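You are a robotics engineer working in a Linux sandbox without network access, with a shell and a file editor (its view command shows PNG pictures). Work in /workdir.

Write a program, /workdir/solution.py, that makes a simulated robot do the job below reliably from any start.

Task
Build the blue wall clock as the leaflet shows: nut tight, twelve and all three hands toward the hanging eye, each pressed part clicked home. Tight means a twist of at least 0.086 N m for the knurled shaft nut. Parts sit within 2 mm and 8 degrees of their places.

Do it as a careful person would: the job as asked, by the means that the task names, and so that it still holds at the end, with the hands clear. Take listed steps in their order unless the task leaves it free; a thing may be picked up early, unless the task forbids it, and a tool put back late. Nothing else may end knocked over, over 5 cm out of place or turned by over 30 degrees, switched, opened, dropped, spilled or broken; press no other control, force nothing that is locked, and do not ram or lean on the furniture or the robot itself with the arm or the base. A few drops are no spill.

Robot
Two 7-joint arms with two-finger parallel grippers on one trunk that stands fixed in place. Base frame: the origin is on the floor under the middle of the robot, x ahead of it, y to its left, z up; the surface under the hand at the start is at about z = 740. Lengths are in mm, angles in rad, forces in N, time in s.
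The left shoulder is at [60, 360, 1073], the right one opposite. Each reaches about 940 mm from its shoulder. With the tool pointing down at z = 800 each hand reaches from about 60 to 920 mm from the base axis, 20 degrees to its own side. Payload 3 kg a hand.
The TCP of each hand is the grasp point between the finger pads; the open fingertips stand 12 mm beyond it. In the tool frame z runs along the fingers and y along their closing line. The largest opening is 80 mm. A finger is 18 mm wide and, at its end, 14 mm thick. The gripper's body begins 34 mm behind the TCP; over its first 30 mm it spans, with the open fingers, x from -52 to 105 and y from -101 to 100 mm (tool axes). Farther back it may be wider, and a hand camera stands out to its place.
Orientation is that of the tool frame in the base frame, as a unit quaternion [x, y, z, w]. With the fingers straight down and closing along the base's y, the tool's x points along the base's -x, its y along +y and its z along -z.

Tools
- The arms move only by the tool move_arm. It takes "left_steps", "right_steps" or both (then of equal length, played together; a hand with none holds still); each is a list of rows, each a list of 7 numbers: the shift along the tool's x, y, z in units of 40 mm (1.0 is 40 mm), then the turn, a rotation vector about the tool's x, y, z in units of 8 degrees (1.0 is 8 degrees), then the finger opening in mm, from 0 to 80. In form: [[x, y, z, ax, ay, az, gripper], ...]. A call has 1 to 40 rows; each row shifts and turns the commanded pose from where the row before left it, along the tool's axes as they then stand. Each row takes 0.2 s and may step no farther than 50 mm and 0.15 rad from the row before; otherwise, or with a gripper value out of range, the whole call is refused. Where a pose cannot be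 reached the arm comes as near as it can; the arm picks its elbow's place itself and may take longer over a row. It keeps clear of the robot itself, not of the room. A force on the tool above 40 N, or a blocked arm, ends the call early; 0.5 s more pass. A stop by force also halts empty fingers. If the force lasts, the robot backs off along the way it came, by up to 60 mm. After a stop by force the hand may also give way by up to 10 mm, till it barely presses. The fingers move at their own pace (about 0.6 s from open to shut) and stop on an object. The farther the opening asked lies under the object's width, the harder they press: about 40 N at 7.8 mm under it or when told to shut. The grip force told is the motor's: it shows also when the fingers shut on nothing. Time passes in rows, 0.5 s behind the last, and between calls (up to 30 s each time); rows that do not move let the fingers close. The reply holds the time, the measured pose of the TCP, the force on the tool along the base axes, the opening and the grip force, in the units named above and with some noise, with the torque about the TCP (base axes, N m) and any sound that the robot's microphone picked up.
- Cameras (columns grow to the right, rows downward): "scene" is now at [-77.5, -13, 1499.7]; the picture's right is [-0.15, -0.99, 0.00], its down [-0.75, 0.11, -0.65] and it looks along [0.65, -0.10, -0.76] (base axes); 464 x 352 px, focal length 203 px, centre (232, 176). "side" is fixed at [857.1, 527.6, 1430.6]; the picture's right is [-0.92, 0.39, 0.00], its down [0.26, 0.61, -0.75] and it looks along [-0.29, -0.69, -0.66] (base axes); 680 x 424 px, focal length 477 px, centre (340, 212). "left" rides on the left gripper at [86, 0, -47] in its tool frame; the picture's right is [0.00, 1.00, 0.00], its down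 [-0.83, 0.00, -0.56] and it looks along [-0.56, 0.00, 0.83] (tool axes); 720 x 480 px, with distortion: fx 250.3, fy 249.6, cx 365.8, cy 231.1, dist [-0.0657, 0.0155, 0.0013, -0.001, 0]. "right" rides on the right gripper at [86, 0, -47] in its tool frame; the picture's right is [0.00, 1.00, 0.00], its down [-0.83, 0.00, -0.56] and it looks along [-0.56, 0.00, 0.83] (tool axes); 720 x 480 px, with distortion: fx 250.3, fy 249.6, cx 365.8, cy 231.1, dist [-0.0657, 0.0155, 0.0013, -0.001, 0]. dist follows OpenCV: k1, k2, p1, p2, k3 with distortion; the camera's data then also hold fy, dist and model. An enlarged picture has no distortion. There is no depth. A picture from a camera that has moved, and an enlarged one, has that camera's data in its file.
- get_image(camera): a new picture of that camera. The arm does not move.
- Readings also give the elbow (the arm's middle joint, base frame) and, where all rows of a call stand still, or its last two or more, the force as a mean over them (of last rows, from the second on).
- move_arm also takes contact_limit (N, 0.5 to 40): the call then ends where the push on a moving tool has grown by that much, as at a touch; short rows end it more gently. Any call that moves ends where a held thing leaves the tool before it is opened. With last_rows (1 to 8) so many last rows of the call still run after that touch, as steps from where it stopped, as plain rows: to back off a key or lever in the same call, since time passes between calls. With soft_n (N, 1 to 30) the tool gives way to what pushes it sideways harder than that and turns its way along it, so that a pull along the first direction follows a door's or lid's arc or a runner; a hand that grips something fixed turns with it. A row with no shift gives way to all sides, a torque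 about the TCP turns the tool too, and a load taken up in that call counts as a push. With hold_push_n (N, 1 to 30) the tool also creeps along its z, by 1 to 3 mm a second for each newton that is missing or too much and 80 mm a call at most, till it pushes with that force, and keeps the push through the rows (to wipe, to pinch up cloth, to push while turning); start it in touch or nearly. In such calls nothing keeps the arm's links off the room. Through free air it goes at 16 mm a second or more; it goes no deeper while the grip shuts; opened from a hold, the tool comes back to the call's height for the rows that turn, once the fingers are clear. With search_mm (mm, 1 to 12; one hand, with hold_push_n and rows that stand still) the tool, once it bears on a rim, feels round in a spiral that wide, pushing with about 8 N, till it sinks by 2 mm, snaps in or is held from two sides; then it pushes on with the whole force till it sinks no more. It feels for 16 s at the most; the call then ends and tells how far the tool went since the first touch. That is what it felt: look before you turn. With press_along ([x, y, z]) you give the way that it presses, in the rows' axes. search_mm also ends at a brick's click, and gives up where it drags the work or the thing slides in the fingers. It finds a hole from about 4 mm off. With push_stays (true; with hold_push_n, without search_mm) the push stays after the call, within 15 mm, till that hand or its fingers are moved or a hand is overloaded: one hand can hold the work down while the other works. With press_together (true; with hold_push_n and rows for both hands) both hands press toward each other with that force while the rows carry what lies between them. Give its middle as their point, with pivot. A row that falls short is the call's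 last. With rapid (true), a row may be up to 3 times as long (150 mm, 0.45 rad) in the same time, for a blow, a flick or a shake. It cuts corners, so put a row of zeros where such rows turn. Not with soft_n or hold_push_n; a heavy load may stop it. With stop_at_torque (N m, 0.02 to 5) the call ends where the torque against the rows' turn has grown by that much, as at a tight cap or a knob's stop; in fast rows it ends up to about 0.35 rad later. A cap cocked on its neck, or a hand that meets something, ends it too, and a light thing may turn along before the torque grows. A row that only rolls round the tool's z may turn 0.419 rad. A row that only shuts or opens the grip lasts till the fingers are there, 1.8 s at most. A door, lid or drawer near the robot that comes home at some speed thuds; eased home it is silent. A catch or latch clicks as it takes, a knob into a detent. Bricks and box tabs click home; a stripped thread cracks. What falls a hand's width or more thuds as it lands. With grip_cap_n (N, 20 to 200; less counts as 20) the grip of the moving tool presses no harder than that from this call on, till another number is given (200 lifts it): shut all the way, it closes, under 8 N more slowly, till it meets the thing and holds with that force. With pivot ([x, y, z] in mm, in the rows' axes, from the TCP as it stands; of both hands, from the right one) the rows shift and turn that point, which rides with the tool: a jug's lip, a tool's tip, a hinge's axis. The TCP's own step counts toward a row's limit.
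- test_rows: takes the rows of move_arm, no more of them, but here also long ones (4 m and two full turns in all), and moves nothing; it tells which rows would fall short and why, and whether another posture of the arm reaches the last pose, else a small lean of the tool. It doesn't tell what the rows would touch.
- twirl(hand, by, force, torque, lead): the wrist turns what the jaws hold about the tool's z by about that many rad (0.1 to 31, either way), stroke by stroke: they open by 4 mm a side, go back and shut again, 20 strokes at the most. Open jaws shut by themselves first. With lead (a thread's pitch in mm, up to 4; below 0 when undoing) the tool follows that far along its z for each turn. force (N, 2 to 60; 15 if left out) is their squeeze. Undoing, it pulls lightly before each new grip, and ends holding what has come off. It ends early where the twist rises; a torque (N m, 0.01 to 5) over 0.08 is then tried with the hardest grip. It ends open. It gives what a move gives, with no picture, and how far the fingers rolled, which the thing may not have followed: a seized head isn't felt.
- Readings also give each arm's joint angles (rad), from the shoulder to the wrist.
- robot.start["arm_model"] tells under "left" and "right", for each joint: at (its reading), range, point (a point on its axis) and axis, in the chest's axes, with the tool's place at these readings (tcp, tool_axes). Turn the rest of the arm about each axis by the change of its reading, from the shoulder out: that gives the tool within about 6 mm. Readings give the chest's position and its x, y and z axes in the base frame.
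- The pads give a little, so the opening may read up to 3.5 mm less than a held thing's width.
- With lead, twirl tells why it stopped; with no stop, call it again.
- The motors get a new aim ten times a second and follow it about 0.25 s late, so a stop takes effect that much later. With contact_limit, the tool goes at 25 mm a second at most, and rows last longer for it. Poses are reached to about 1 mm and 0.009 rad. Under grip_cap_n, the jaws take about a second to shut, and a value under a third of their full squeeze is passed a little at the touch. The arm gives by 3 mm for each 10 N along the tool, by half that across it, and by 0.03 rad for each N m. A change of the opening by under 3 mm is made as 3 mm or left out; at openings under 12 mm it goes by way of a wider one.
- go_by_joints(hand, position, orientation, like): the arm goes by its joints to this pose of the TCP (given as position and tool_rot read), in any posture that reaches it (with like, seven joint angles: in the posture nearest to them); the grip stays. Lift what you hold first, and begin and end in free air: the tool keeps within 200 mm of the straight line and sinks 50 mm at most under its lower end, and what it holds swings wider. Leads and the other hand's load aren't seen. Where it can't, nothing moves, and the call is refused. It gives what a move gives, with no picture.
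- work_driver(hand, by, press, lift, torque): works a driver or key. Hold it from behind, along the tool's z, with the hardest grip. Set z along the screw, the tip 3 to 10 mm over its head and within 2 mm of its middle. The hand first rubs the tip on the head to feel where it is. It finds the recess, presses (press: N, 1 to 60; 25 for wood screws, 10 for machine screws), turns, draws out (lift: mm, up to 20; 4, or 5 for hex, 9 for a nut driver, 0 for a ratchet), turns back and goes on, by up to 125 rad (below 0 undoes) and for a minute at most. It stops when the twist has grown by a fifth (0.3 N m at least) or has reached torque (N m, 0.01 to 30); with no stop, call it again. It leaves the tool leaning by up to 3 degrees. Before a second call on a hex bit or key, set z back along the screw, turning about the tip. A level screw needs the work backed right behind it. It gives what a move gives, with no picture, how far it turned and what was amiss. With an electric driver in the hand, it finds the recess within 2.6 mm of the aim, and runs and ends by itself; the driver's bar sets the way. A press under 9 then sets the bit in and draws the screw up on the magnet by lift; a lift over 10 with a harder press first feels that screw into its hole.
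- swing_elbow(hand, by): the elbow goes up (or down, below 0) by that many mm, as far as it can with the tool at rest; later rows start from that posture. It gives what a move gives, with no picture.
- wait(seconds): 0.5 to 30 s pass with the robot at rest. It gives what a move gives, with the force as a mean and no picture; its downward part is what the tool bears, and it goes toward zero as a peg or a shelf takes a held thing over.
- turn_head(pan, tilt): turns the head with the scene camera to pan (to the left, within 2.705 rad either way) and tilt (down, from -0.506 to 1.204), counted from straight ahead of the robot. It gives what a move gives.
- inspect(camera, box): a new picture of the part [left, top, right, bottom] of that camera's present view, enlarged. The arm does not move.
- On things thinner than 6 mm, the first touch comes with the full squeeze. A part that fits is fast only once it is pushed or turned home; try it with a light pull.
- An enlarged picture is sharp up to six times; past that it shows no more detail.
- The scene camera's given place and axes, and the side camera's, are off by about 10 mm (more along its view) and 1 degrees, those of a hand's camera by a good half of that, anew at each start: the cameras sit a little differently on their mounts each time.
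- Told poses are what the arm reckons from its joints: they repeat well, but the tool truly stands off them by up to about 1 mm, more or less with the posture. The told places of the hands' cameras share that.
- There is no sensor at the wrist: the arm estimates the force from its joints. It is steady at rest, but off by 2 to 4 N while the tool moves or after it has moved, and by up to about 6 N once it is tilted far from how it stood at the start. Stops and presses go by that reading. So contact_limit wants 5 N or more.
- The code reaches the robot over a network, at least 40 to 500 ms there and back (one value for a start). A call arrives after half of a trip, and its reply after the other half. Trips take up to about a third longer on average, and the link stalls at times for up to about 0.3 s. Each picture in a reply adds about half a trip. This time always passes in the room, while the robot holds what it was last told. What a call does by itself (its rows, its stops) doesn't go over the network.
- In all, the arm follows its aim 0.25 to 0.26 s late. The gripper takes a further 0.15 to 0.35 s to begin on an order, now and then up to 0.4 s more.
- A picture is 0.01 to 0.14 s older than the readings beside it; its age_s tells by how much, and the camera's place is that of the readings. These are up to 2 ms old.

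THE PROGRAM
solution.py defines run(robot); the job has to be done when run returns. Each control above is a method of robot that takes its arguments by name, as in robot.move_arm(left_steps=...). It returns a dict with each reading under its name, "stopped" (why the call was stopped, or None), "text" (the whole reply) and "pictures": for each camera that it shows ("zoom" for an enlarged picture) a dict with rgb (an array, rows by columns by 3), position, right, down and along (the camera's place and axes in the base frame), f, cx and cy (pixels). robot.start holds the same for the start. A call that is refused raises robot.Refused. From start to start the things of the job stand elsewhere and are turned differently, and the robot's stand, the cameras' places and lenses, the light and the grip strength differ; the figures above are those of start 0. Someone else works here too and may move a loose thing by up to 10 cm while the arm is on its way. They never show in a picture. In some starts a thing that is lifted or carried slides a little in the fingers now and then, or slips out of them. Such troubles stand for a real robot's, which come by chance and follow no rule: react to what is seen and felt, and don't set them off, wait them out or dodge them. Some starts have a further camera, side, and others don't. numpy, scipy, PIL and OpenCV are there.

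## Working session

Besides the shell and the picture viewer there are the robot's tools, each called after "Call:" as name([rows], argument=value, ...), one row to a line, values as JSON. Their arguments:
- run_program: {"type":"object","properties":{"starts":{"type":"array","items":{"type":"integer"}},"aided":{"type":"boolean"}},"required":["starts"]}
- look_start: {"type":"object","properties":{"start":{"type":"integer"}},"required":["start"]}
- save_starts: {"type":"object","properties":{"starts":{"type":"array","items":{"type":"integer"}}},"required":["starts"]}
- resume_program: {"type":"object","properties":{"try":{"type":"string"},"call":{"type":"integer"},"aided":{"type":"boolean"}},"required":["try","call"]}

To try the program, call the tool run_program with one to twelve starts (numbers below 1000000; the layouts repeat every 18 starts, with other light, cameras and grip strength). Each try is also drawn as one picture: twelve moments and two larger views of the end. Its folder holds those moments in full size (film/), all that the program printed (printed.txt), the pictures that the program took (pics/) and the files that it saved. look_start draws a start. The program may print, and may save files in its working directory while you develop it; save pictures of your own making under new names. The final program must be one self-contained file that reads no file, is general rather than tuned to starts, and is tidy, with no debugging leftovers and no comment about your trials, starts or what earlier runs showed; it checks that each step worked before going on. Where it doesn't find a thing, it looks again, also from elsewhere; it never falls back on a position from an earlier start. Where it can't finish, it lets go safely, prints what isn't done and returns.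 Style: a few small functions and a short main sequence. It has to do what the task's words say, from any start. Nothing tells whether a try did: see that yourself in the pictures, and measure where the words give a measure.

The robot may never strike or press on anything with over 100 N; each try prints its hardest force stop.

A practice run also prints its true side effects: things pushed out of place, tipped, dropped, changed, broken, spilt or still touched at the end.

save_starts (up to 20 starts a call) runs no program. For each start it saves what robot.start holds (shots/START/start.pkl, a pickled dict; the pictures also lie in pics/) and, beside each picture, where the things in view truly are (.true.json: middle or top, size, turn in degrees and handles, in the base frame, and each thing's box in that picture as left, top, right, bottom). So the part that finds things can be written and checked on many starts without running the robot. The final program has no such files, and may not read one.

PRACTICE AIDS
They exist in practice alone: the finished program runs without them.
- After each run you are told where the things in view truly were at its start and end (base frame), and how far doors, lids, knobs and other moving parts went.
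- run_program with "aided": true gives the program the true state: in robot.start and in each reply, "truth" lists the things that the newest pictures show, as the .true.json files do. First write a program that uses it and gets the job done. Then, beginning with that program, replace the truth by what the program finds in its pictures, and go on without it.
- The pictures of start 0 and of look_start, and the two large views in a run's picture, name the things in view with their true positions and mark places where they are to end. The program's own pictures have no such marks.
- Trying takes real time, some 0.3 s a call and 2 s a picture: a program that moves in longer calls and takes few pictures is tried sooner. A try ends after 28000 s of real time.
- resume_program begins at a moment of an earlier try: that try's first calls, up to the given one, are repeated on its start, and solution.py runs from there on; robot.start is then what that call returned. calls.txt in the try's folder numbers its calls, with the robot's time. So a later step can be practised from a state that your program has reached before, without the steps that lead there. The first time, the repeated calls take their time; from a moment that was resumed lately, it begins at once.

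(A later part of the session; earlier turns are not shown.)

```bash
cd /workdir && ls && wc -l src/*.py
```

```text
__pycache__
at.sh
base.py
cmp2.py
dev.py
dialcal.pkl
dialmarks.pkl
dialmarks2.pkl
e1.py
ed.py
fing.pkl
fitb.py
fitb2.py
lay.py
lg.sh
lib.py
mk.sh
mock.py
mock2.py
mont.py
mounts.pkl
mx.sh
old
ov.py
pics
reach.py
replay.py
runs
sh.py
shots
solution.py
src
src_019
src_020
start0
sv.py
t1.py
t10.py
t11.py
t12.py
t13.py
t14.py
t15.py
t16.py
t17.py
t18.py
t19.py
t2.py
t20.py
t21.py
t22.py
t23.py
t24.py
t25.py
t26.py
t27.py
t28.py
t28b.py
t28c.py
t29.py
t3.py
t30.py
t31.py
t4.py
t5.py
t6.py
t7.py
t8.py
t9.py
tri.py
tri2.py
x1.py
x2.py
x3.py
x4.py
x5.py
x6.py
xh.py
y1.py
y2.py
y3.py
y4.py
y5.py
  105 src/a_geom.py
  203 src/b_vision.py
   47 src/b_where.py
  125 src/c_models.py
  150 src/c_parts.py
  183 src/d_arm.py
  246 src/e_bench.py
  309 src/f_steps.py
  113 src/z_debug.py
 1481 total
```

```bash
cd /workdir && cat src/a_geom.py src/b_vision.py src/b_where.py
```

```text
"""Builds the blue wall clock as its leaflet shows.

Each part is found roughly by its colour and then exactly by fitting a model of its edges to an
enlarged picture of a hand camera. The same fit on the fingers tells how that camera is mounted.
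Lengths are in mm, angles in degrees, poses are 4 x 4 matrices. A part's own frame has z up and
y toward twelve o'clock.
"""
import collections
import contextlib
import dataclasses
import itertools
import math
import re

import cv2
import numpy as np
from scipy import ndimage
from scipy.spatial.transform import Rotation


class Trouble(Exception):
    """A step did not work."""


class Missing(Trouble):
    """A part is not where it was."""


class Stuck(Exception):
    """The job cannot go on."""


# ---------------------------------------------------------------- poses

def pose(x=0.0, y=0.0, z=0.0, yaw=0.0, pitch=0.0, roll=0.0):
    m = np.eye(4)
    m[:3, :3] = Rotation.from_euler('ZYX', [yaw, pitch, roll], degrees=True).as_matrix()
    m[:3, 3] = x, y, z
    return m


inv = np.linalg.inv
norm = np.linalg.norm


def carry(m, points):
    return np.asarray(points, float) @ m[:3, :3].T + m[:3, 3]


def wrap(angle, period=360.0):
    return (angle + period / 2) % period - period / 2


def around(limit, pitch):
    return np.arange(-round(limit / pitch), round(limit / pitch) + 1) * pitch


def yaw_of(m):
    return math.degrees(math.atan2(-m[0, 1], m[1, 1]))


def lean_of(m):
    """How far a part leans from upright."""
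    return math.degrees(math.acos(np.clip(m[2, 2], -1, 1)))


def slant_of(tool):
    """How far the fingers are from pointing down."""
    return 180 - lean_of(tool)


def angle_between(a, b):
    return math.degrees(Rotation.from_matrix(a[:3, :3].T @ b[:3, :3]).magnitude())


def level(m):
    return pose(*m[:3, 3], yaw_of(m))


def unrolled(m):
    return pose(*m[:3, 3], math.degrees(math.atan2(m[1, 0], m[0, 0])), -math.degrees(math.asin(m[2, 0])))


def raised(m, dz):
    return pose(z=dz) @ m


def leans(*angles):
    """Turns that lean a thing by these angles, in eight directions."""
    return [pose(yaw=way) @ pose(pitch=angle) @ pose(yaw=-way) for angle in angles for way in range(0, 360, 45)]


def tool_down(point, yaw):
    """The tool pose at a point with the fingers down; at yaw 0 its camera looks ahead."""
    return pose(*point, yaw, 180)


def upright(tool, point):
    """The tool turned about a point till its fingers point down."""
    turned = tool_down((0, 0, 0), yaw_of(tool))
    return pose(*point - carry(turned, carry(inv(tool), point))) @ turned


def back(tool, distance):
    return tool @ pose(z=-distance)


# ---------------------------------------------------------------- edge models and their fit
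# A model is an array with a row for each point of an edge: place, tangent, and the colour that
# the left of the tangent has more of than the right (ANY: unknown).

ANY = (0.0, 0.0, 0.0)
LIGHT = (0.58, 0.58, 0.58)
DARK = (-0.58, -0.58, -0.58)
PALE = (0.2, 0.5, 0.85)
RED = (0.75, -0.45, -0.45)
GREEN = (-0.7, 0.7, 0.0)
GOLD = (0.7, 0.45, -0.55)


def line(a, b, colour=ANY, gap=1.0):
    a, b = np.array(a, float), np.array(b, float)
    n = max(2, round(norm(b - a) / gap))
    places = a + np.outer(np.linspace(0.12, 0.88, n), b - a)
    return np.c_[places, np.tile([*(b - a) / norm(b - a), *colour], (n, 1))]


def outline(corners, z, colour=ANY, gap=1.0):
    """A level polygon, its corners counter-clockwise; the colour is that of its inside."""
    pairs = zip(corners, [*corners[1:], corners[0]])
    return np.vstack([line((*a, z), (*b, z), colour, gap) for a, b in pairs])


def circle(radius, z, colour=ANY, n=40, at=(0, 0), middle=0.0, span=360.0):
    """A level circle, or an arc about the direction middle; the colour is that of its inside."""
    a = np.radians(middle + span * ((np.arange(n) + 0.5) / n - 0.5))
    c, s = np.cos(a), np.sin(a)
    return np.c_[at[0] + radius * c, at[1] + radius * s, np.full(n, z), -s, c, np.zeros(n),
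                 np.tile(colour, (n, 1))]


def bearing(eye, at=(0, 0)):
    return math.degrees(math.atan2(eye[1] - at[1], eye[0] - at[0]))


def disc(radius, bottom, top, eye, colour, n=16):
    """The outline of an upright cylinder as seen from the eye."""
    return np.vstack([circle(radius, top, colour, n, middle=bearing(eye) + 180, span=165),
                      circle(radius, bottom, colour, n, middle=bearing(eye), span=165)])


def mirrored(edges):
    """The edges and their image across the y axis."""
    return np.vstack([edges, edges * [-1, 1, 1, 1, -1, -1, 1, 1, 1]])


def placed(m, edges):
    return np.c_[carry(m, edges[:, :3]), edges[:, 3:6] @ m[:3, :3].T, edges[:, 6:]]


class View:
    """A picture without distortion, taken from the hand at a pose of the tool."""

    def __init__(self, picture, tool, mount, opening=None):
        self.rgb = cv2.GaussianBlur(picture['rgb'].astype(np.float32), (0, 0), 0.7)
        self.f = picture['f']
        self.centre = np.array([picture['cx'], picture['cy']]) - 0.5
        self.camera = tool @ mount
        self.eye = self.camera[:3, 3]
        self.tool, self.opening = tool, opening

    def pixels(self, points):
        q = (np.asarray(points, float) - self.eye) @ self.camera[:3, :3]
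        return self.centre + self.f * q[..., :2] / np.maximum(q[..., 2:], 1.0)

    def scale(self, point):
        """Pixels to the mm at a point."""
        return self.f / max(20.0, (point - self.eye) @ self.camera[:3, 2])

    def shows(self, uv, margin=3):
        size = np.array(self.rgb.shape[1::-1])
        return ((uv > margin) & (uv < size - 1 - margin)).all(-1)

    def clear(self, points):
        """Which of the points the fingers do not hide."""
        if self.opening is None:
            return np.ones(len(points), bool)
        eye, points = carry(inv(self.tool), self.eye), carry(inv(self.tool), points)
        hidden = np.zeros(len(points), bool)
        for x in (9, 3, -3, -9):
            share = (x - eye[0]) / np.minimum(points[:, 0] - eye[0], -1e-3)
            _, y, z = (eye + share[:, None] * (points - eye)).T
            beside = np.abs(y) - self.opening / 2
            hidden |= (share < 1.01) & (z < 12.5) & (beside > -0.4) & (beside < 15.5 + (-6 - z).clip(0) * 0.8)
        return ~hidden

    def sample(self, uv, image=None):
        flat = uv.reshape(len(uv), -1, 2).astype(np.float32)
        image = self.rgb if image is None else image
        values = cv2.remap(image, flat, None, cv2.INTER_LINEAR, borderMode=cv2.BORDER_REPLICATE)
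        return values.reshape(*uv.shape[:-1], -1)

    def edges(self, model, m):
        """The edges of a model at a pose that the picture can show."""
        edges = placed(m, model(carry(inv(m), self.eye)))
        seen = self.clear(edges[:, :3]) & self.shows(self.pixels(edges[:, :3]))
        return edges[seen] if seen.mean() > 0.2 else edges

    def project(self, edges):
        """Pixels of the edge points, and the unit normals to the left of their tangents."""
        uv = self.pixels(edges[..., :3])
        along = self.pixels(edges[..., :3] + 0.05 * edges[..., 3:6]) - uv
        along /= norm(along, axis=-1, keepdims=True) + 1e-9
        return uv, along[..., ::-1] * [1, -1]

    def edge_offsets(self, edges, reach):
        """For each edge point: pixels to the picture's edge along its normal, and its strength."""
        uv, normal = self.project(edges)
        steps = np.arange(-math.ceil(reach) - 2, math.ceil(reach) + 3)
        across = uv[:, None] + steps[:, None] * normal[:, None]
        along = normal[:, None, ::-1] * [1, -1]
        profile = sum(self.sample(across + k * along) for k in (-2, 0, 2)) / 3
        rise = contrast(profile[:, 2:] - profile[:, :-2], edges[:, None, 6:])
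        before, peak, after = rise[:, :-2], rise[:, 1:-1], rise[:, 2:]
        merit = np.sqrt(peak.clip(0)) * np.exp(-0.7 * (steps[2:-2] / reach) ** 2)
        pick = np.arange(len(uv)), (merit * (peak >= before) * (peak >= after)).argmax(1)
        before, peak, after = before[pick], peak[pick], after[pick]
        fraction = 0.5 * (after - before) / np.maximum(2 * peak - before - after, 1e-3)
        strength = ((peak - 3) / 7).clip(0, 1) * (peak >= before) * (peak >= after) * self.shows(uv)
        return steps[2:-2][pick[1]] + fraction.clip(-1, 1), strength, uv, normal

    def scan(self, model, poses, step):
        """How well a model's edges lie on the picture's at each of many poses, a step apart."""
        blur = max(1.0, 0.45 * step * self.scale(poses[len(poses) // 2][:3, 3]))
        soft = cv2.GaussianBlur(self.rgb, (0, 0), blur) * blur * 2.5
        dv, du = np.gradient(soft, axis=(0, 1))
        scores = []
        for _, group in itertools.groupby(poses, key=lambda m: m[:3, :3].round(3).tobytes()):
            group = np.array(list(group))
            middle = group[len(group) // 2]
            edges = self.edges(model, middle)
            edges = edges[::1 + len(edges) // 160]
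            normal = self.project(edges)[1]
            uv = self.pixels(edges[:, :3] + (group[:, None, :3, 3] - middle[:3, 3]))
            rise = contrast(self.sample(uv, du) * normal[:, :1] + self.sample(uv, dv) * normal[:, 1:], edges[:, 6:])
            scores.append((rise / (np.abs(rise) + 25) * self.shows(uv)).mean(1))
        return np.concatenate(scores)


def contrast(change, colour):
    return np.where(colour.any(-1), (change * colour).sum(-1), 0.8 * norm(change, axis=-1))


def fit(sights, start, slack, reach=2.0):
    """Moves a pose till the models lie on the edges of their views; sights are (view, model).

    A model is a function of the camera's place in the part's frame. slack is how far the pose
    may be expected to move: x, y, z, and the turns about these. Returns the pose and the share
    of the edge points that the pictures bear out.
    """
    m, moved = start.copy(), np.zeros(6)
    prior = np.diag(1 / (np.r_[slack[:3], np.radians(slack[3:])] + 1e-5) ** 2)
    for shrink in (1, 1, 0.6, 0.6, 0.35, 0.35, 0.2, 0, 0, 0):
        rows, errors, weights, agree = [], [], [], []
        for view, model in sights:
            edges = view.edges(model, m)
            scale = view.scale(edges[:, :3].mean(0))
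            width = max(3.0, reach * shrink * scale)
            offset, strength, uv, normal = view.edge_offsets(edges, width)
            slope = np.stack([((view.pixels(edges[:, :3] + d) - uv) * normal).sum(1) * 100
                              for d in np.eye(3) / 100], 1)
            rows.append(np.c_[slope, np.cross(edges[:, :3] - m[:3, 3], slope)])
            errors.append(offset)
            weights.append(strength / (1 + (offset / (0.33 * width)) ** 2) ** 2 / (0.33 * width) ** 2)
            agree.append((strength > 0.3) & (np.abs(offset) < max(1.3, 0.12 * scale)))
        rows, errors, weights = np.vstack(rows), np.concatenate(errors), np.concatenate(weights)
        step = np.linalg.solve(rows.T * weights @ rows + prior, rows.T * weights @ errors - prior @ moved)
        moved += step
        m[:3, 3] += step[:3]
        m[:3, :3] = Rotation.from_rotvec(step[3:]).as_matrix() @ m[:3, :3]
    return m, np.concatenate(agree).mean()


def meet(eyes, points):
    """Where the lines of sight from some eyes through some points meet."""
    across = [np.eye(3) - np.outer(ray, ray) / (ray @ ray) for ray in np.subtract(points, eyes)]
    return np.linalg.solve(sum(across), sum(a @ eye for a, eye in zip(across, eyes)))


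def locate(sights, guess, within, slack, turns=(np.eye(4),), step=1.0, patience=0):
    """Searches so many mm along x, y and z around a guess, with these turns, and fits the best.

    As long as no fit is good, up to patience more turns are fitted.
    """
    shifts = np.array(list(itertools.product(*(around(limit, step) for limit in within))))
    poses = np.repeat([guess @ turn for turn in turns], len(shifts), 0)
    poses[:, :3, 3] += np.tile(shifts, (len(turns), 1))
    scores = sum(view.scan(model, poses, step) for view, model in sights)
    tried = []
    for m in poses[np.argsort(-scores)[:200]]:
        if all(norm(m[:3, 3] - t[:3, 3]) > 2.1 * step or norm(m[:3, :3] - t[:3, :3]) > 0.3 for t in tried):
            tried.append(m)
    found = [fit(sights, m, slack, 1.5 * step) for m in tried[:4]]
    each = scores.reshape(len(turns), -1).argmax(1) + np.arange(0, len(poses), len(shifts))
    for m in poses[each[np.argsort(-scores[each])[:patience]]]:
        if max(agree for _, agree in found) < 0.75:
            found.append(fit(sights, m, slack, 1.5 * step))
    return max(found, key=lambda pair: pair[1])


# ---------------------------------------------------------------- colour patches and their search
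# A tint is log(red / green), log(blue / green) and the log of the brightness over the mat's.

BROWN = [(0.4, -0.28, -0.4), (0.39, -0.32, -0.05)]
BLUE = [(-0.24, 0.61, -0.07)]
BLACK = [(0.05, -0.06, -0.65), (0.05, -0.06, -0.35)]
LEAF = [(-0.5, -0.4, 0.1)]
SCARLET = [(1.2, -0.18, 0.05), (0.9, -0.22, 0.05), (0.6, -0.15, 0.4)]
WHITE = [(0.05, -0.09, 0.95)]
BRASS = [(0.24, -0.8, 0.55), (0.05, -0.65, 0.9), (0.25, -1.1, 0.4)]

Patch = collections.namedtuple('Patch', 'tints radius hole start end', defaults=(0, (0, 0), None))


def patch_weights(patch, points):
    """A patch is what lies within its radius of a point or line; it counts against its surroundings."""
    way = np.subtract(patch.end or patch.start, patch.start)
    share = ((points - patch.start) @ way / max(way @ way, 1e-9)).clip(0, 1)
    distance = norm(points - patch.start - share[..., None] * way, axis=-1)
    inside = (distance >= patch.hole) & (distance <= patch.radius)
    around = (distance > patch.radius + 2) & (distance < patch.radius * 1.2 + 7) | (distance < patch.hole - 2)
    return inside / inside.sum() - around / around.sum()


def likely_poses(view, part, centre, radius):
    """Where a part's patches match the picture, within a radius of a centre and at its height: (score, pose)."""
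    pitch = 1.0 if radius < 200 else 1.5
    grid = lambda half: np.dstack(np.meshgrid(*[around(half, pitch)] * 2))
    floor, window = grid(radius) + centre[:2], grid(part.size + 15)
    uv = view.pixels(np.dstack([floor, np.full(floor.shape[:2], centre[2] + part.top)]))
    logs, shown = np.log(view.sample(uv) + 6), view.shows(uv)
    grey = shown & (np.ptp(logs, axis=-1) < 0.2) & (floor[..., 0] > centre[0])
    usual = np.percentile(logs[grey], 40) if grey.any() else logs.mean()
    tints = np.dstack([logs[..., 0] - logs[..., 1], logs[..., 2] - logs[..., 1], logs.mean(-1) - usual])
    alike = lambda tint: np.exp(-(((tints - tint) / (0.2, 0.25, 0.45)) ** 2).sum(-1)) * shown
    turns = np.arange(0, 360, 10 if len(part.patches) > 1 else 360)
    scores = 1.0
    for patch in part.patches:
        likeness = np.max([alike(tint) for tint in patch.tints], 0).astype(np.float32)
        kernels = [patch_weights(patch, window @ pose(yaw=turn)[:2, :2]) for turn in turns]
        matches = np.array([cv2.filter2D(likeness, -1, kernel) for kernel in kernels])
        scores = scores * (matches.clip(0) + 0.03) ** (1 / len(part.patches))
    best = scores.max(0)
    peaks = np.argwhere((best == ndimage.maximum_filter(best, 21)) & (best > 0.13))
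    return [(best[i, j], pose(*floor[i, j], centre[2], turns[scores[:, i, j].argmax()])) for i, j in peaks]
```

```bash
cd /workdir && cat src/c_models.py src/c_parts.py src/d_arm.py
```

```text
# ---------------------------------------------------------------- the things' shapes

EYE = 85.5


def fingers(opening):
    """The edges of both fingers, in the tool's frame."""
    one = placed(pose(y=opening / 2), np.vstack([
        line((8.95, 9.43, -6), (8.75, 9.5, 9.6), DARK), line((9.2, 14.18, -6), (8.7, 14.3, 9.6), LIGHT, 2),
        line((6.9, 9, 10.83), (5.85, 0.5, 11.38), DARK), line((-8.7, 8.03, -6.37), (9, 8.03, -6.37), DARK, 1.2),
        line((-8.7, 0, -5.86), (-8.7, 8, -6.06), DARK), line((8.3, 23.58, -18), (9.8, 15.18, -6), DARK, 2)]))
    return lambda eye: np.vstack([one, one * [1, -1, 1, -1, 1, -1, 1, 1, 1]])


def block(left, right, front, back, bottom, top, eye, colour, gap):
    """The outline of an upright box: the foot of each side that faces the eye, else its top."""
    corners = [(left, front), (right, front), (right, back), (left, back), (left, front)]
    faces = eye[1] < front, eye[0] > right, eye[1] > back, eye[0] < left
    return np.vstack([line((*a, bottom if seen else top), (*b, bottom if seen else top), colour, gap)
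                      for a, b, seen in zip(corners, corners[1:], faces)])


def behind_wall(edges, eye, radius, top):
    """Leaves out the edges that a round wall hides."""
    share = ((top - edges[:, 2:3]) / (eye[2] - edges[:, 2:3])).clip(0, 1)
    return edges[norm(edges[:, :2] + share * (eye[:2] - edges[:, :2]), axis=1) < radius - 0.5]


def case_outside(eye):
    return np.vstack([circle(67.9, 23, ANY, 30, middle=bearing(eye) + 180, span=200),
                      circle(10.9, 21.5, GOLD, 20, (0, EYE), 90, 240)])


def case_edges(eye):
    ribs = [(-31.6, -28.6, -27, 27), (28.6, 31.6, -27, 27), (-27, 27, -31.6, -28.6), (-27, -9, 28.6, 31.6),
            (9, 27, 28.6, 31.6)]
    inside = np.vstack([mirrored(circle(2.13, 22, DARK, 8, (38.1, 38.15))),
                        *(block(*rib, 5.7, 11.9, eye, LIGHT, 5) for rib in ribs)])
    return np.vstack([case_outside(eye), circle(62.2, 23, DARK, 40), behind_wall(inside, eye, 62.2, 23)])


def movement_edges(eye):
    arm = [(3.98, 0.91), (0.91, 0.91), (0.91, 3.98)]
    plus = [(20.83 + x * c - y * s, -3.81 + x * s + y * c) for c, s in ((1, 0), (0, 1), (-1, 0), (0, -1))
            for x, y in arm]
    return np.vstack([
        outline(plus, 17.5, LIGHT), outline([(-24.48, -4.49), (-18.61, -4.49), (-18.61, -1.69), (-24.48, -1.69)], 17.5, LIGHT, 0.7),
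        line((-7, 16.68, 17.5), (-1, 16.68, 17.5), LIGHT), line((1, 16.68, 17.5), (7, 16.68, 17.5), LIGHT),
        line((-2.46, 20, 17.5), (-2.46, 26, 17.5), LIGHT), line((-4.44, 24, 17.5), (-4.44, 20, 17.5), LIGHT),
        circle(4, 17.5, GOLD, 10, middle=bearing(eye), span=160),
        outline([(-27.8, -10.85), (27.8, -10.85), (27.8, 27.8), (-27.8, 27.8)], 17.5, ANY, 6)])


def battery_edges(eye):
    """Its x axis runs toward the yellow plus end."""
    near = math.atan2(eye[2], eye[1])
    half = math.acos(min(1.0, 7.1 / math.hypot(eye[1], eye[2])))
    side = lambda x, a: (x, 7.1 * math.cos(near + a), 7.1 * math.sin(near + a))
    ring = lambda x, colour, seen=True: placed(pose(x, yaw=90, roll=90), circle(
        6.95, 0, colour, 16, middle=math.degrees(near) + (0 if seen else 180), span=120))
    sleeves = (-24, 8.9, GREEN), (8.9, 23, GOLD)
    flanks = [line(side(b, -half), side(a, -half), colour, 2) for a, b, colour in sleeves]
    flanks += [line(side(a, half), side(b, half), colour, 2) for a, b, colour in sleeves]
    return np.vstack([*flanks, ring(8.9, (0.9, 0.4, -0.1)), ring(-25, ANY, eye[0] > -25), ring(23.8, ANY, eye[0] < 23.8)])


def rubber_edges(eye):
    return np.vstack([disc(10.9, 0, 1.7, eye, RED), circle(4.55, 1.7, tuple(-np.array(RED)), 10, middle=bearing(eye), span=140)])


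def brass_edges(eye):
    return np.vstack([disc(9.85, 0, 1.2, eye, ANY), circle(4.6, 1.2, ANY, 10, middle=bearing(eye), span=140)])


def nut_edges(eye):
    return np.vstack([circle(8.6, 5.5, ANY, 16, middle=bearing(eye) + 180, span=150), circle(4.3, 5.5, ANY, 20)])


def dial_edges(eye):
    """Its origin lies in the face."""
    tick = outline([(-1.08, 49.33), (1.08, 49.33), (1.08, 57.13), (-1.08, 57.13)], 0, LIGHT, 2)
    ring = np.vstack([circle(5.15, 0, LIGHT, 8, (0, 51.08), -90, 220), circle(1.8, 0, DARK, 6, (0, 51.08))])
    marks = [placed(pose(yaw=30 * hour), tick if hour % 3 else ring) for hour in range(12)]
    for x, y in ((18.7, 32), (-2.8, 37), (-21.5, 32.3), (-15.7, 32.3), (-35, 18.7)):
        marks += [line((x + 0.8, y - 2.5, 0), (x + 0.8, y + 2.5, 0), LIGHT, 1.2),
                  line((x - 0.8, y + 1.5, 0), (x - 0.8, y - 2.5, 0), LIGHT, 1.2)]
    return np.vstack([behind_wall(np.vstack(marks), eye, 63.7, 20.25), circle(62.1, 20.25, DARK, 24),
                      circle(63.7, 20.25, ANY, 12, middle=bearing(eye) + 180, span=160)])


def stud_edges(eye):
    """Its origin lies in the middle of its head."""
    radii, heights = (0.8, 1.73, 1.73, 5.5, 5.5, 4.3), (-8.05, -7.1, -2.82, -2.8, 1.62, 2.85)
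    edges = np.vstack([circle(r, z, ANY, round(4 + 4 * r)) for r, z in zip(radii, heights)])
    if norm(eye[:2]) > 0.3 * abs(eye[2]):
        flanks = np.vstack([line((radii[k], 0, heights[k]), (radii[k], 0, heights[k + 1])) for k in (1, 3)])
        edges = np.vstack([edges, placed(pose(yaw=bearing(eye) + 90), mirrored(flanks))])
    rays = edges[:, None, :3] + np.outer(np.arange(0.5, 12, 0.5), eye / norm(eye))
    hidden = norm(rays[..., :2], axis=-1) < np.interp(rays[..., 2], heights, radii, 0, 0) - 0.05
    return edges[~hidden.any(1)]


def hand_edges(radius, height, bore, blade, colour):
    """A hand with its origin 1.4 mm over its hub's foot; blade is the right half of its outline."""
    def edges(eye):
        above = eye[2] > 0
        inside = np.multiply(colour, 1 if above else -1)
        far, near, face = (-1.4, height - 1.4, -0.6) if above else (height - 1.4, -1.4, -1.4)
        half = np.vstack([line((*a, face), (*b, face), inside, 3) for a, b in zip(blade, blade[1:])])
        return np.vstack([disc(radius, far, near, eye, inside), circle(bore, near, ANY, 12 if bore else 0), mirrored(half)])

    return edges


short_edges = hand_edges(6.05, 2.75, 2.8, [(2.82, 9), (4.08, 25.1), (0, 35.1)], PALE)
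long_edges = hand_edges(5.34, 2.8, 1.92, [(2.08, 9), (3.14, 37.5), (0, 52.6)], PALE)
sweep_edges = hand_edges(4.35, 3.5, 0, [(0.74, 9), (1.14, 38.2), (0, 56.8)], RED)


def bezel_edges(eye):
    lugs = np.vstack([block(a, b, -3.5, 3.5, 1.5, 13.8, eye, GOLD, 2) for a, b in ((-82.7, -68), (68, 82.7))])
    return np.vstack([circle(67.6, 12.5, GOLD, 48), circle(59.46, 13, tuple(-np.array(GOLD)), 48),
                      lugs[np.abs(lugs[:, 0]) > 69]])


# ---------------------------------------------------------------- the kit

TABLE = 740.0
FACE = 25.7

FLIP = pose(pitch=180)


@dataclasses.dataclass(eq=False)
class Grip:
    pose: np.ndarray        # of the tool, in the part's frame
    opening: float
    width: float
    leans: tuple = (0, 45)  # it serves for a part that leans by so much
    then: object = None     # the grip with which the other hand takes the part over
    fits: bool = True       # whether the part can be built in with it


def grips(places, opening, width, **rest):
    """Grips at places (x, y, z, yaw of the tool), each with the hand either way round."""
    return [Grip(tool_down(place[:3], place[3] + turn), opening, width, **rest) for place in places for turn in (0, 180)]


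def stud_grips():
    """A fallen stud goes from hand to hand, held by head and pin in turn."""
    by_head = grips([(0, -4.5, 9.15, 90)], 22, 8.9, leans=(0, 12))
    by_pin = [Grip(FLIP @ tool_down((0, 0, 15), 0), 14, 2.2, (150, 181), grip) for grip in by_head]
    across = [Grip(pose(pitch=-80) @ tool_down((6.5, 0, 8.5), 180), 20, 8.9, (12, 150), grip) for grip in by_pin]
    return by_head + by_pin + across


def hand_grips(hub, blade):
    """A hand that lies on its face is taken over by its blade and laid down the right way up."""
    by_hub = grips([(0, 0, 10.6, 90)], 24, hub)
    by_blade = grips([(0, 22.5, 7.6, 90)], 20, blade, fits=False)
    return by_hub + [Grip(FLIP @ first.pose, 24, hub, (135, 181), then) for first, then in zip(by_hub, by_blade)]


def on_wall(radius, z, angles):
    return [(*carry(pose(yaw=angle), (radius, 0, z)), angle + 90) for angle in angles]


@dataclasses.dataclass(eq=False)
class Part:
    name: str
    edges: object
    patches: list
    rest: float             # height of its origin over the table where it lies ready
    top: float              # height of its patches over its origin
    grips: list
    seat: np.ndarray        # its pose in the finished clock's case
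    hover: float = 0.0      # so far over its seat it is clear of everything
    rim: float = 0.0        # no higher over its seat it has entered
    push: tuple = ()        # where on it the fingertips press it home, and their opening
    period: int = 360       # turned by so much it is the same; 0 if it is round
    margin: float = 58.0    # the room that it, or what it lies on, takes on the table
    squeeze: float = 200.0
    soft: float = 0.0       # the fingers may squash it by so much more than usual
    tight: bool = False     # it is felt into its seat and pressed home in the fingers
    clicks: int = 1
    rolls: bool = False
    lies: tuple = tuple(leans(14))  # how else than level it may come to lie
    doubt: float = 0.0      # it may lie so much higher or lower than thought, and then also aslant
    view: View = None       # the picture that it was found in
    pose: np.ndarray = None
    source: np.ndarray = None
    stand: np.ndarray = None
    astray: bool = False    # it has fallen or been moved, and may lie among other things
    inside: bool = False
    home: bool = False
    sounds: list = dataclasses.field(default_factory=list)

    def __post_init__(self):
        self.outline = self.edges(np.array([0.0, -1.0, 300.0]))[:, :3]
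        self.size = norm(self.outline[:, :2], axis=1).max()
        self.twins = [pose(yaw=angle) for angle in range(0, 360, self.period or 15)]

    def distance(self, point):
        """How far beside the part a point lies."""
        hull = cv2.convexHull(carry(self.pose, self.outline)[:, :2].astype(np.float32))
        return -cv2.pointPolygonTest(hull, (float(point[0]), float(point[1])), True)

    def ways_in(self, frame):
        """The poses in which it is right in a clock at this pose."""
        return [frame @ self.seat @ twin for twin in self.twins[:1 if self.seat[:2, 3].any() else None]]

    def grip_at(self, m, grip):
        """The tool's pose for a grip; a small round part is taken from straight above even if it leans."""
        return m @ grip.pose if self.period else upright(m @ grip.pose, m[:3, 3])

    def fit_grips(self):
        """The grips that serve for it as it lies."""
        return [grip for grip in self.grips if grip.leans[0] <= lean_of(self.pose) < grip.leans[1]]

    def variants(self, m, eye, depth, pitch):
        """How it may lie otherwise than at a pose: higher or lower along a line of sight, or aslant."""
        ray = carry(inv(m), eye) / (eye[2] - m[2, 3])
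        lies = [pose()] + [inv(m) @ level(m) @ lie for lie in (pose(), *self.lies) if self.doubt]
        return [pose(*rise * ray) @ lie for rise in around(depth, pitch) if m[2, 3] + rise > TABLE - 5 for lie in lies]

    def patience(self):
        return 3 * len(self.lies) if self.doubt > 10 else 0

    def slack(self, side=2.0):
        """How far a fit may move it: along x, y and z, and about these."""
        spread, tilt = self.doubt / 5, 5 * bool(self.doubt)
        return side + spread, side + spread, 1.5 + spread, tilt, tilt, max(tilt, 2 * bool(self.period))


def kit():
    """The parts in the leaflet's order."""
    ring = dict(rest=19.5, period=0, clicks=0, lies=leans(18, 36))
    washer = dict(ring, top=1, squeeze=20)
    slants = [end @ pose(pitch=slant) for end in (pose(), pose(-16.1, yaw=180)) for slant in range(-30, 31, 10)]
    hand = dict(rest=21.2, top=-0.6, rim=2.4, tight=True, lies=leans(14) + [pose(roll=-3.5) @ FLIP])
    fallen = [pose(yaw=way, pitch=lean) for lean in (49, 90, 135) for way in range(0, 360, 20)] + [FLIP]
    return [
        Part('case', case_edges, [Patch(BROWN, 64)], 0, 14, grips(on_wall(65, 25, (0, -90, 180)), 18, 4.4), np.eye(4),
             margin=90),
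        Part('movement', movement_edges,
             [Patch(BLACK, 27), Patch(WHITE, 4, 0, (0, 21), (0, 33)), Patch(WHITE, 3, 0, (21, -4)),
              Patch(WHITE, 2.5, 0, (-21.5, -3))], 0, 17, grips([(0, 0, 30, 0), (0, 0, 30, 90)], 24, 6.7),
             pose(z=4.3), hover=11, rim=3.5, push=((0, 0, 17.5), 13), margin=45),
        Part('battery', battery_edges, [Patch(LEAF, 6, 0, (-19, 0), (3, 0)), Patch(BRASS, 6.5, 0, (16.5, 0))], 11, 3,
             grips([(15.5, 0, 9, 0), (-15.5, 0, 9, 0)], 24, 12.9) + grips([(0, 3, 11, 90), (0, -3, 11, 90)], 62, 49),
             pose(0, -18.2, 12.6), hover=20, rim=14.5, push=((0, -2.3, 7), 0), margin=30, rolls=True,
             lies=slants, doubt=6, astray=True),
        Part('rubber washer', rubber_edges, [Patch(SCARLET, 10.5, 4.5)], grips=grips([(0, 0, 6.5, 0)], 30, 20.7),
             seat=pose(z=21.8), hover=22, rim=9, soft=3, push=((0, 0, 1.7), 11), **washer),
        Part('dial', dial_edges, [Patch(BLUE, 62)], 14, 8,
             grips(on_wall(62.9, 21.25, [a for a in range(0, 360, 30) if a % 90]), 14, 1.2), pose(z=FACE),
             hover=19, rim=2.5, push=((0, 0, 0), 14), margin=66, clicks=0),
        Part('brass washer', brass_edges, [Patch(BRASS + WHITE, 9.5, 4.5)], grips=grips([(0, 0, 7.1, 0)], 30, 18.6),
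             seat=pose(z=FACE + 0.2), hover=18, rim=5.9, push=((0, 0, 1.2), 11), **washer),
        Part('nut', nut_edges, [Patch(WHITE, 8.5, 4.3)], top=5, grips=grips([(0, 0, 10, 0)], 28, 16.3),
             seat=pose(z=FACE + 0.8), hover=17.5, rim=6.3, **ring),
        *(Part(f'stud at {hour}', stud_edges, [Patch(BRASS + WHITE, 5)], 24.15, 2.85, stud_grips(),
               pose(yaw=-30 * hour) @ pose(0, 51.05, FACE + 2.85), hover=8, rim=3.3, push=((0, -4.5, 2.85), 0), period=0,
               lies=fallen)
          for hour in (12, 3, 6, 9)),
        Part('short hand', short_edges, [Patch(WHITE, 3.5, 0, (0, 7), (0, 28)), Patch(WHITE, 6, 2.5)],
             grips=hand_grips(10.4, 6.7), seat=pose(z=FACE + 9.2), hover=11.5, push=((0, 0, 1.1), 7.5), **hand),
        Part('long hand', long_edges, [Patch(WHITE, 2.6, 0, (0, 7), (0, 46)), Patch(WHITE, 5.3, 2)],
             grips=hand_grips(8.9, 4.4), seat=pose(z=FACE + 12.5), hover=8.5, push=((0, 0, 1.1), 5.5), **hand),
        Part('sweep hand', sweep_edges, [Patch(SCARLET, 1.3, 0, (0, 6), (0, 48)), Patch(SCARLET, 4.3)],
             grips=hand_grips(7.4, 1.4), seat=pose(z=FACE + 16.7), hover=5, push=((0, 0, 1.9), 0), **hand),
        Part('bezel', bezel_edges, [Patch(BRASS, 67, 60)], 0.5, 12, grips([(78.5, 0, 15, 0)], 20, 7.4),
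             pose(z=FACE + 9.2), hover=15, rim=5, push=((0, 0, 13), 60), period=180, margin=84, clicks=2)]


# ---------------------------------------------------------------- the arms

CAMERA = pose(86.2, 0, -47.4, pitch=-34.27) @ pose(yaw=90)
REACH = 790.0
CRAMPED = 285.0
OUT_OF_REACH = 5000
TIP = 12.0
MEETING = 430.0, 0.0, TABLE + 180


class Arm:
    """One arm with its hand camera; grasp is the pose of what it holds, in the tool's frame."""

    def __init__(self, robot, side):
        self.robot, self.side = robot, side
        self.hand = 1 if side == 'left' else -1
        self.shoulder = np.array([60.0, 360.0 * self.hand])
        self.other = None
        self.lens = robot.start['pictures'][side]
        self.mount = CAMERA
        self.opening = 80.0
        self.sounds = []
        self.grasp, self.hold, self.held_width = None, None, 0.0
        self.read(robot.start)

    def hear(self, reply):
        self.sounds += re.findall('snap|click|pop', ' '.join(re.findall('heard.*', reply['text'])))
        return reply

    def read(self, reply):
        get = lambda name: np.array(reply[f'{self.side}_{name}'], float)
        self.tool = pose(*get('position'))
        self.tool[:3, :3] = Rotation.from_quat(get('tool_rot')).as_matrix()
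        self.force, self.width = get('force'), float(get('gripper_width'))
        return self.hear(reply)

    def play(self, rows, **options):
        """Tells whether the rows ran to their end."""
        rows = [[*map(float, row), self.opening] for row in rows]
        reply = self.read(self.robot.move_arm(**{f'{self.side}_steps': rows}, **options))
        if self.grasp is not None and (not self.holds() or 'left the tool' in reply['text']):
            raise Missing('it has left the fingers')
        return not reply['stopped']

    def move(self, *goals, step=40.0, **options):
        """Moves through the goals in rows of at most a step; tells whether it went all the way."""
        rows = []
        for here, goal in zip((self.tool, *goals), goals):
            shift = goal[:3, 3] - here[:3, 3]
            turn = Rotation.from_matrix(here[:3, :3].T @ goal[:3, :3]).as_rotvec()
            n = max(1, math.ceil(norm(shift) / step), math.ceil(norm(turn) / 0.14))
            for k in range(n):
                axes = here[:3, :3] @ Rotation.from_rotvec(turn * k / n).as_matrix()
                rows.append(np.r_[shift @ axes / n / 40, np.degrees(turn) / n / 8])
        return all(self.play(rows[first:first + 40], **options) for first in range(0, len(rows), 40))

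    def stay(self, seconds, **options):
        self.play(np.zeros((round(seconds / 0.2), 6)), **options)

    def lift(self, height, step=25.0):
        self.move(raised(self.tool, height), step=step)

    def lower(self, depth, step=1.5, limit=6):
        """Goes down till it touches something."""
        return not self.move(raised(self.tool, -depth), step=step, contact_limit=limit)

    def span(self, m):
        return norm(m[:2, 3] - self.shoulder)

    def twist(self, m):
        """The wrist's angle at a pose of the tool."""
        return wrap(yaw_of(m) - bearing(m[:3, 3], self.shoulder) + 45) - 45

    def effort(self, m):
        """How awkward a pose of the tool is; it should not lean to the side where the hand is long."""
        twist, span = self.twist(m), self.span(m)
        beyond = span > REACH or span < 235 or not -205 < twist < 115
        return 0.02 * span + max(0, span - 740, CRAMPED - span) + 0.1 * abs(twist) + 150 * (m[2, 0] < -0.1) + OUT_OF_REACH * beyond

    def near(self, m, reach=REACH - 15):
        """The pose nearest to this one that is well within reach."""
        return pose(*(m[:2, 3] - self.shoulder) * (np.clip(self.span(m), CRAMPED, reach) / self.span(m) - 1)) @ m

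    def travel(self, goal, height=TABLE + 100):
        """Goes up, across and down to a goal, turning the wrist the way it has room."""
        height = max(height, min(self.tool[2, 3], goal[2, 3]))
        ends = [np.r_[m[:2, 3], max(height, m[2, 3]), self.twist(m)] for m in (self.tool, goal)]
        way = [self.near(tool_down(p[:3], p[3] + bearing(p, self.shoulder)), REACH) for p in np.linspace(*ends, 4)]
        if norm(ends[0] - ends[1]) < 60:
            way = [way[0], way[-1]]
        if not self.move(*way[int(self.tool[2, 3] > height - 1):], goal, step=45) or norm((self.tool - goal)[:3, 3]) > 15:
            raise Trouble(f'the {self.side} arm did not get through')

    def park(self):
        self.travel(tool_down((420, 520 * self.hand, TABLE + 340), 0), TABLE + 220)

    def stand_by(self):
        """The pose from which the hand meets the other."""
        return tool_down(np.add(MEETING, (0, 170 * self.hand, 0)), -90 * self.hand)

    def settle(self, goal, point=(0, 0, 0)):
        """Corrects till a point of the tool is where it would be at the goal."""
        for _ in range(3):
            miss = carry(goal, point) - carry(self.tool, point)
            if np.abs(miss).max() < 0.6:
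                break
            self.move(pose(*0.8 * miss * (np.abs(miss) > 0.5)) @ self.tool)

    def grip(self, opening, **options):
        self.opening = min(80.0, float(opening))
        self.stay(0.6 if opening else 1.0, **options)

    def take(self, part, grip):
        """Shuts the fingers on a part."""
        self.grip(0, grip_cap_n=part.squeeze)
        self.stay(0.6)
        tolerance = 0.8 + 0.07 * grip.width
        if not -tolerance - part.soft < self.width - grip.width < tolerance:
            raise Trouble('the fingers did not close on it')
        self.grasp, self.hold, self.held_width = inv(self.tool) @ part.pose, grip, self.width

    def holds(self):
        return self.grasp is not None and 0.4 * self.held_width < self.width < self.held_width + 2.5

    def press(self, clicks):
        """Presses down ever harder, giving way sideways, till so many clicks are heard or the arm stops."""
        inward = (self.shoulder - self.tool[:2, 3]) / self.span(self.tool)
        for _ in range(9):
            depth = 2.3 if self.force[2] < 31 else 7.0
            give = 0.15 * self.force[:2] + 0.12 * depth * inward
            if len(self.sounds) >= clicks or not self.move(pose(*give, -depth) @ self.tool, step=2.5):
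                break

    def ease(self):
        """Takes the load off the tool."""
        self.stay(0.2)
        for _ in range(3):
            if self.force[2] > 4:
                self.move(pose(*0.15 * self.force[:2], 0.3 * self.force[2]) @ self.tool, step=4)

    def release(self, gap=6.0):
        self.grasp = None
        self.ease()
        self.grip(self.width + gap)
        self.lift(35)

    def look(self, points, margin):
        """An enlarged picture of some points and so many mm around them."""
        q = carry(inv(self.tool @ self.mount), points)
        slopes = q[:, :2] / q[:, 2:].clip(20)
        k1, k2 = self.lens['dist'][:2]
        r2 = (slopes ** 2).sum(1, keepdims=True).clip(0, 3)
        uv = self.lens['f'] * slopes * (1 + k1 * r2 + k2 * r2 ** 2) + [self.lens['cx'], self.lens['cy']]
        low, high = uv.min(0).clip(0, [720, 480]), uv.max(0).clip(0, [720, 480])
        half = (high - low) / 2 + margin * self.lens['f'] / q[:, 2].clip(20).mean()
        half = np.array([1.5, 1.0]) * np.clip(max(half / [1.5, 1.0]), 30, 240)
        centre = ((low + high) / 2).clip(half, [720, 480] - half)
        return self.picture(np.r_[centre - half, centre + half])

    def picture(self, box=(0, 0, 720, 480)):
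        zoom = self.hear(self.robot.inspect(camera=self.side, box=[round(v) for v in box]))['pictures']['zoom']
        axes = Rotation.from_matrix(np.c_[zoom['right'], zoom['down'], zoom['along']]).as_matrix()
        self.tool = self.tool.copy()
        self.tool[:3, :3] = axes @ CAMERA[:3, :3].T
        return zoom

    def view(self, picture):
        return View(picture, self.tool, self.mount, self.width)

    def calibrate(self):
        """Finds the camera's true place on the hand from pictures of the fingers."""
        sights = []
        for opening in (16, 50, 80):
            self.grip(opening)
            self.stay(0.2)
            picture = self.picture([250 - opening, 250 - opening / 8, 470 + opening, 420 + opening * 0.7])
            sights.append((View(picture, np.eye(4), CAMERA), fingers(self.width)))
        rough, _ = locate(sights[1:2], np.eye(4), (14, 14, 18), (3, 3, 3, 0.5, 0.5, 0.5), step=2)
        found, agree = fit(sights, rough, (3, 3, 3, 1, 1, 1), 1.5)
        self.mount = inv(found) @ CAMERA
        return agree > 0.6
```

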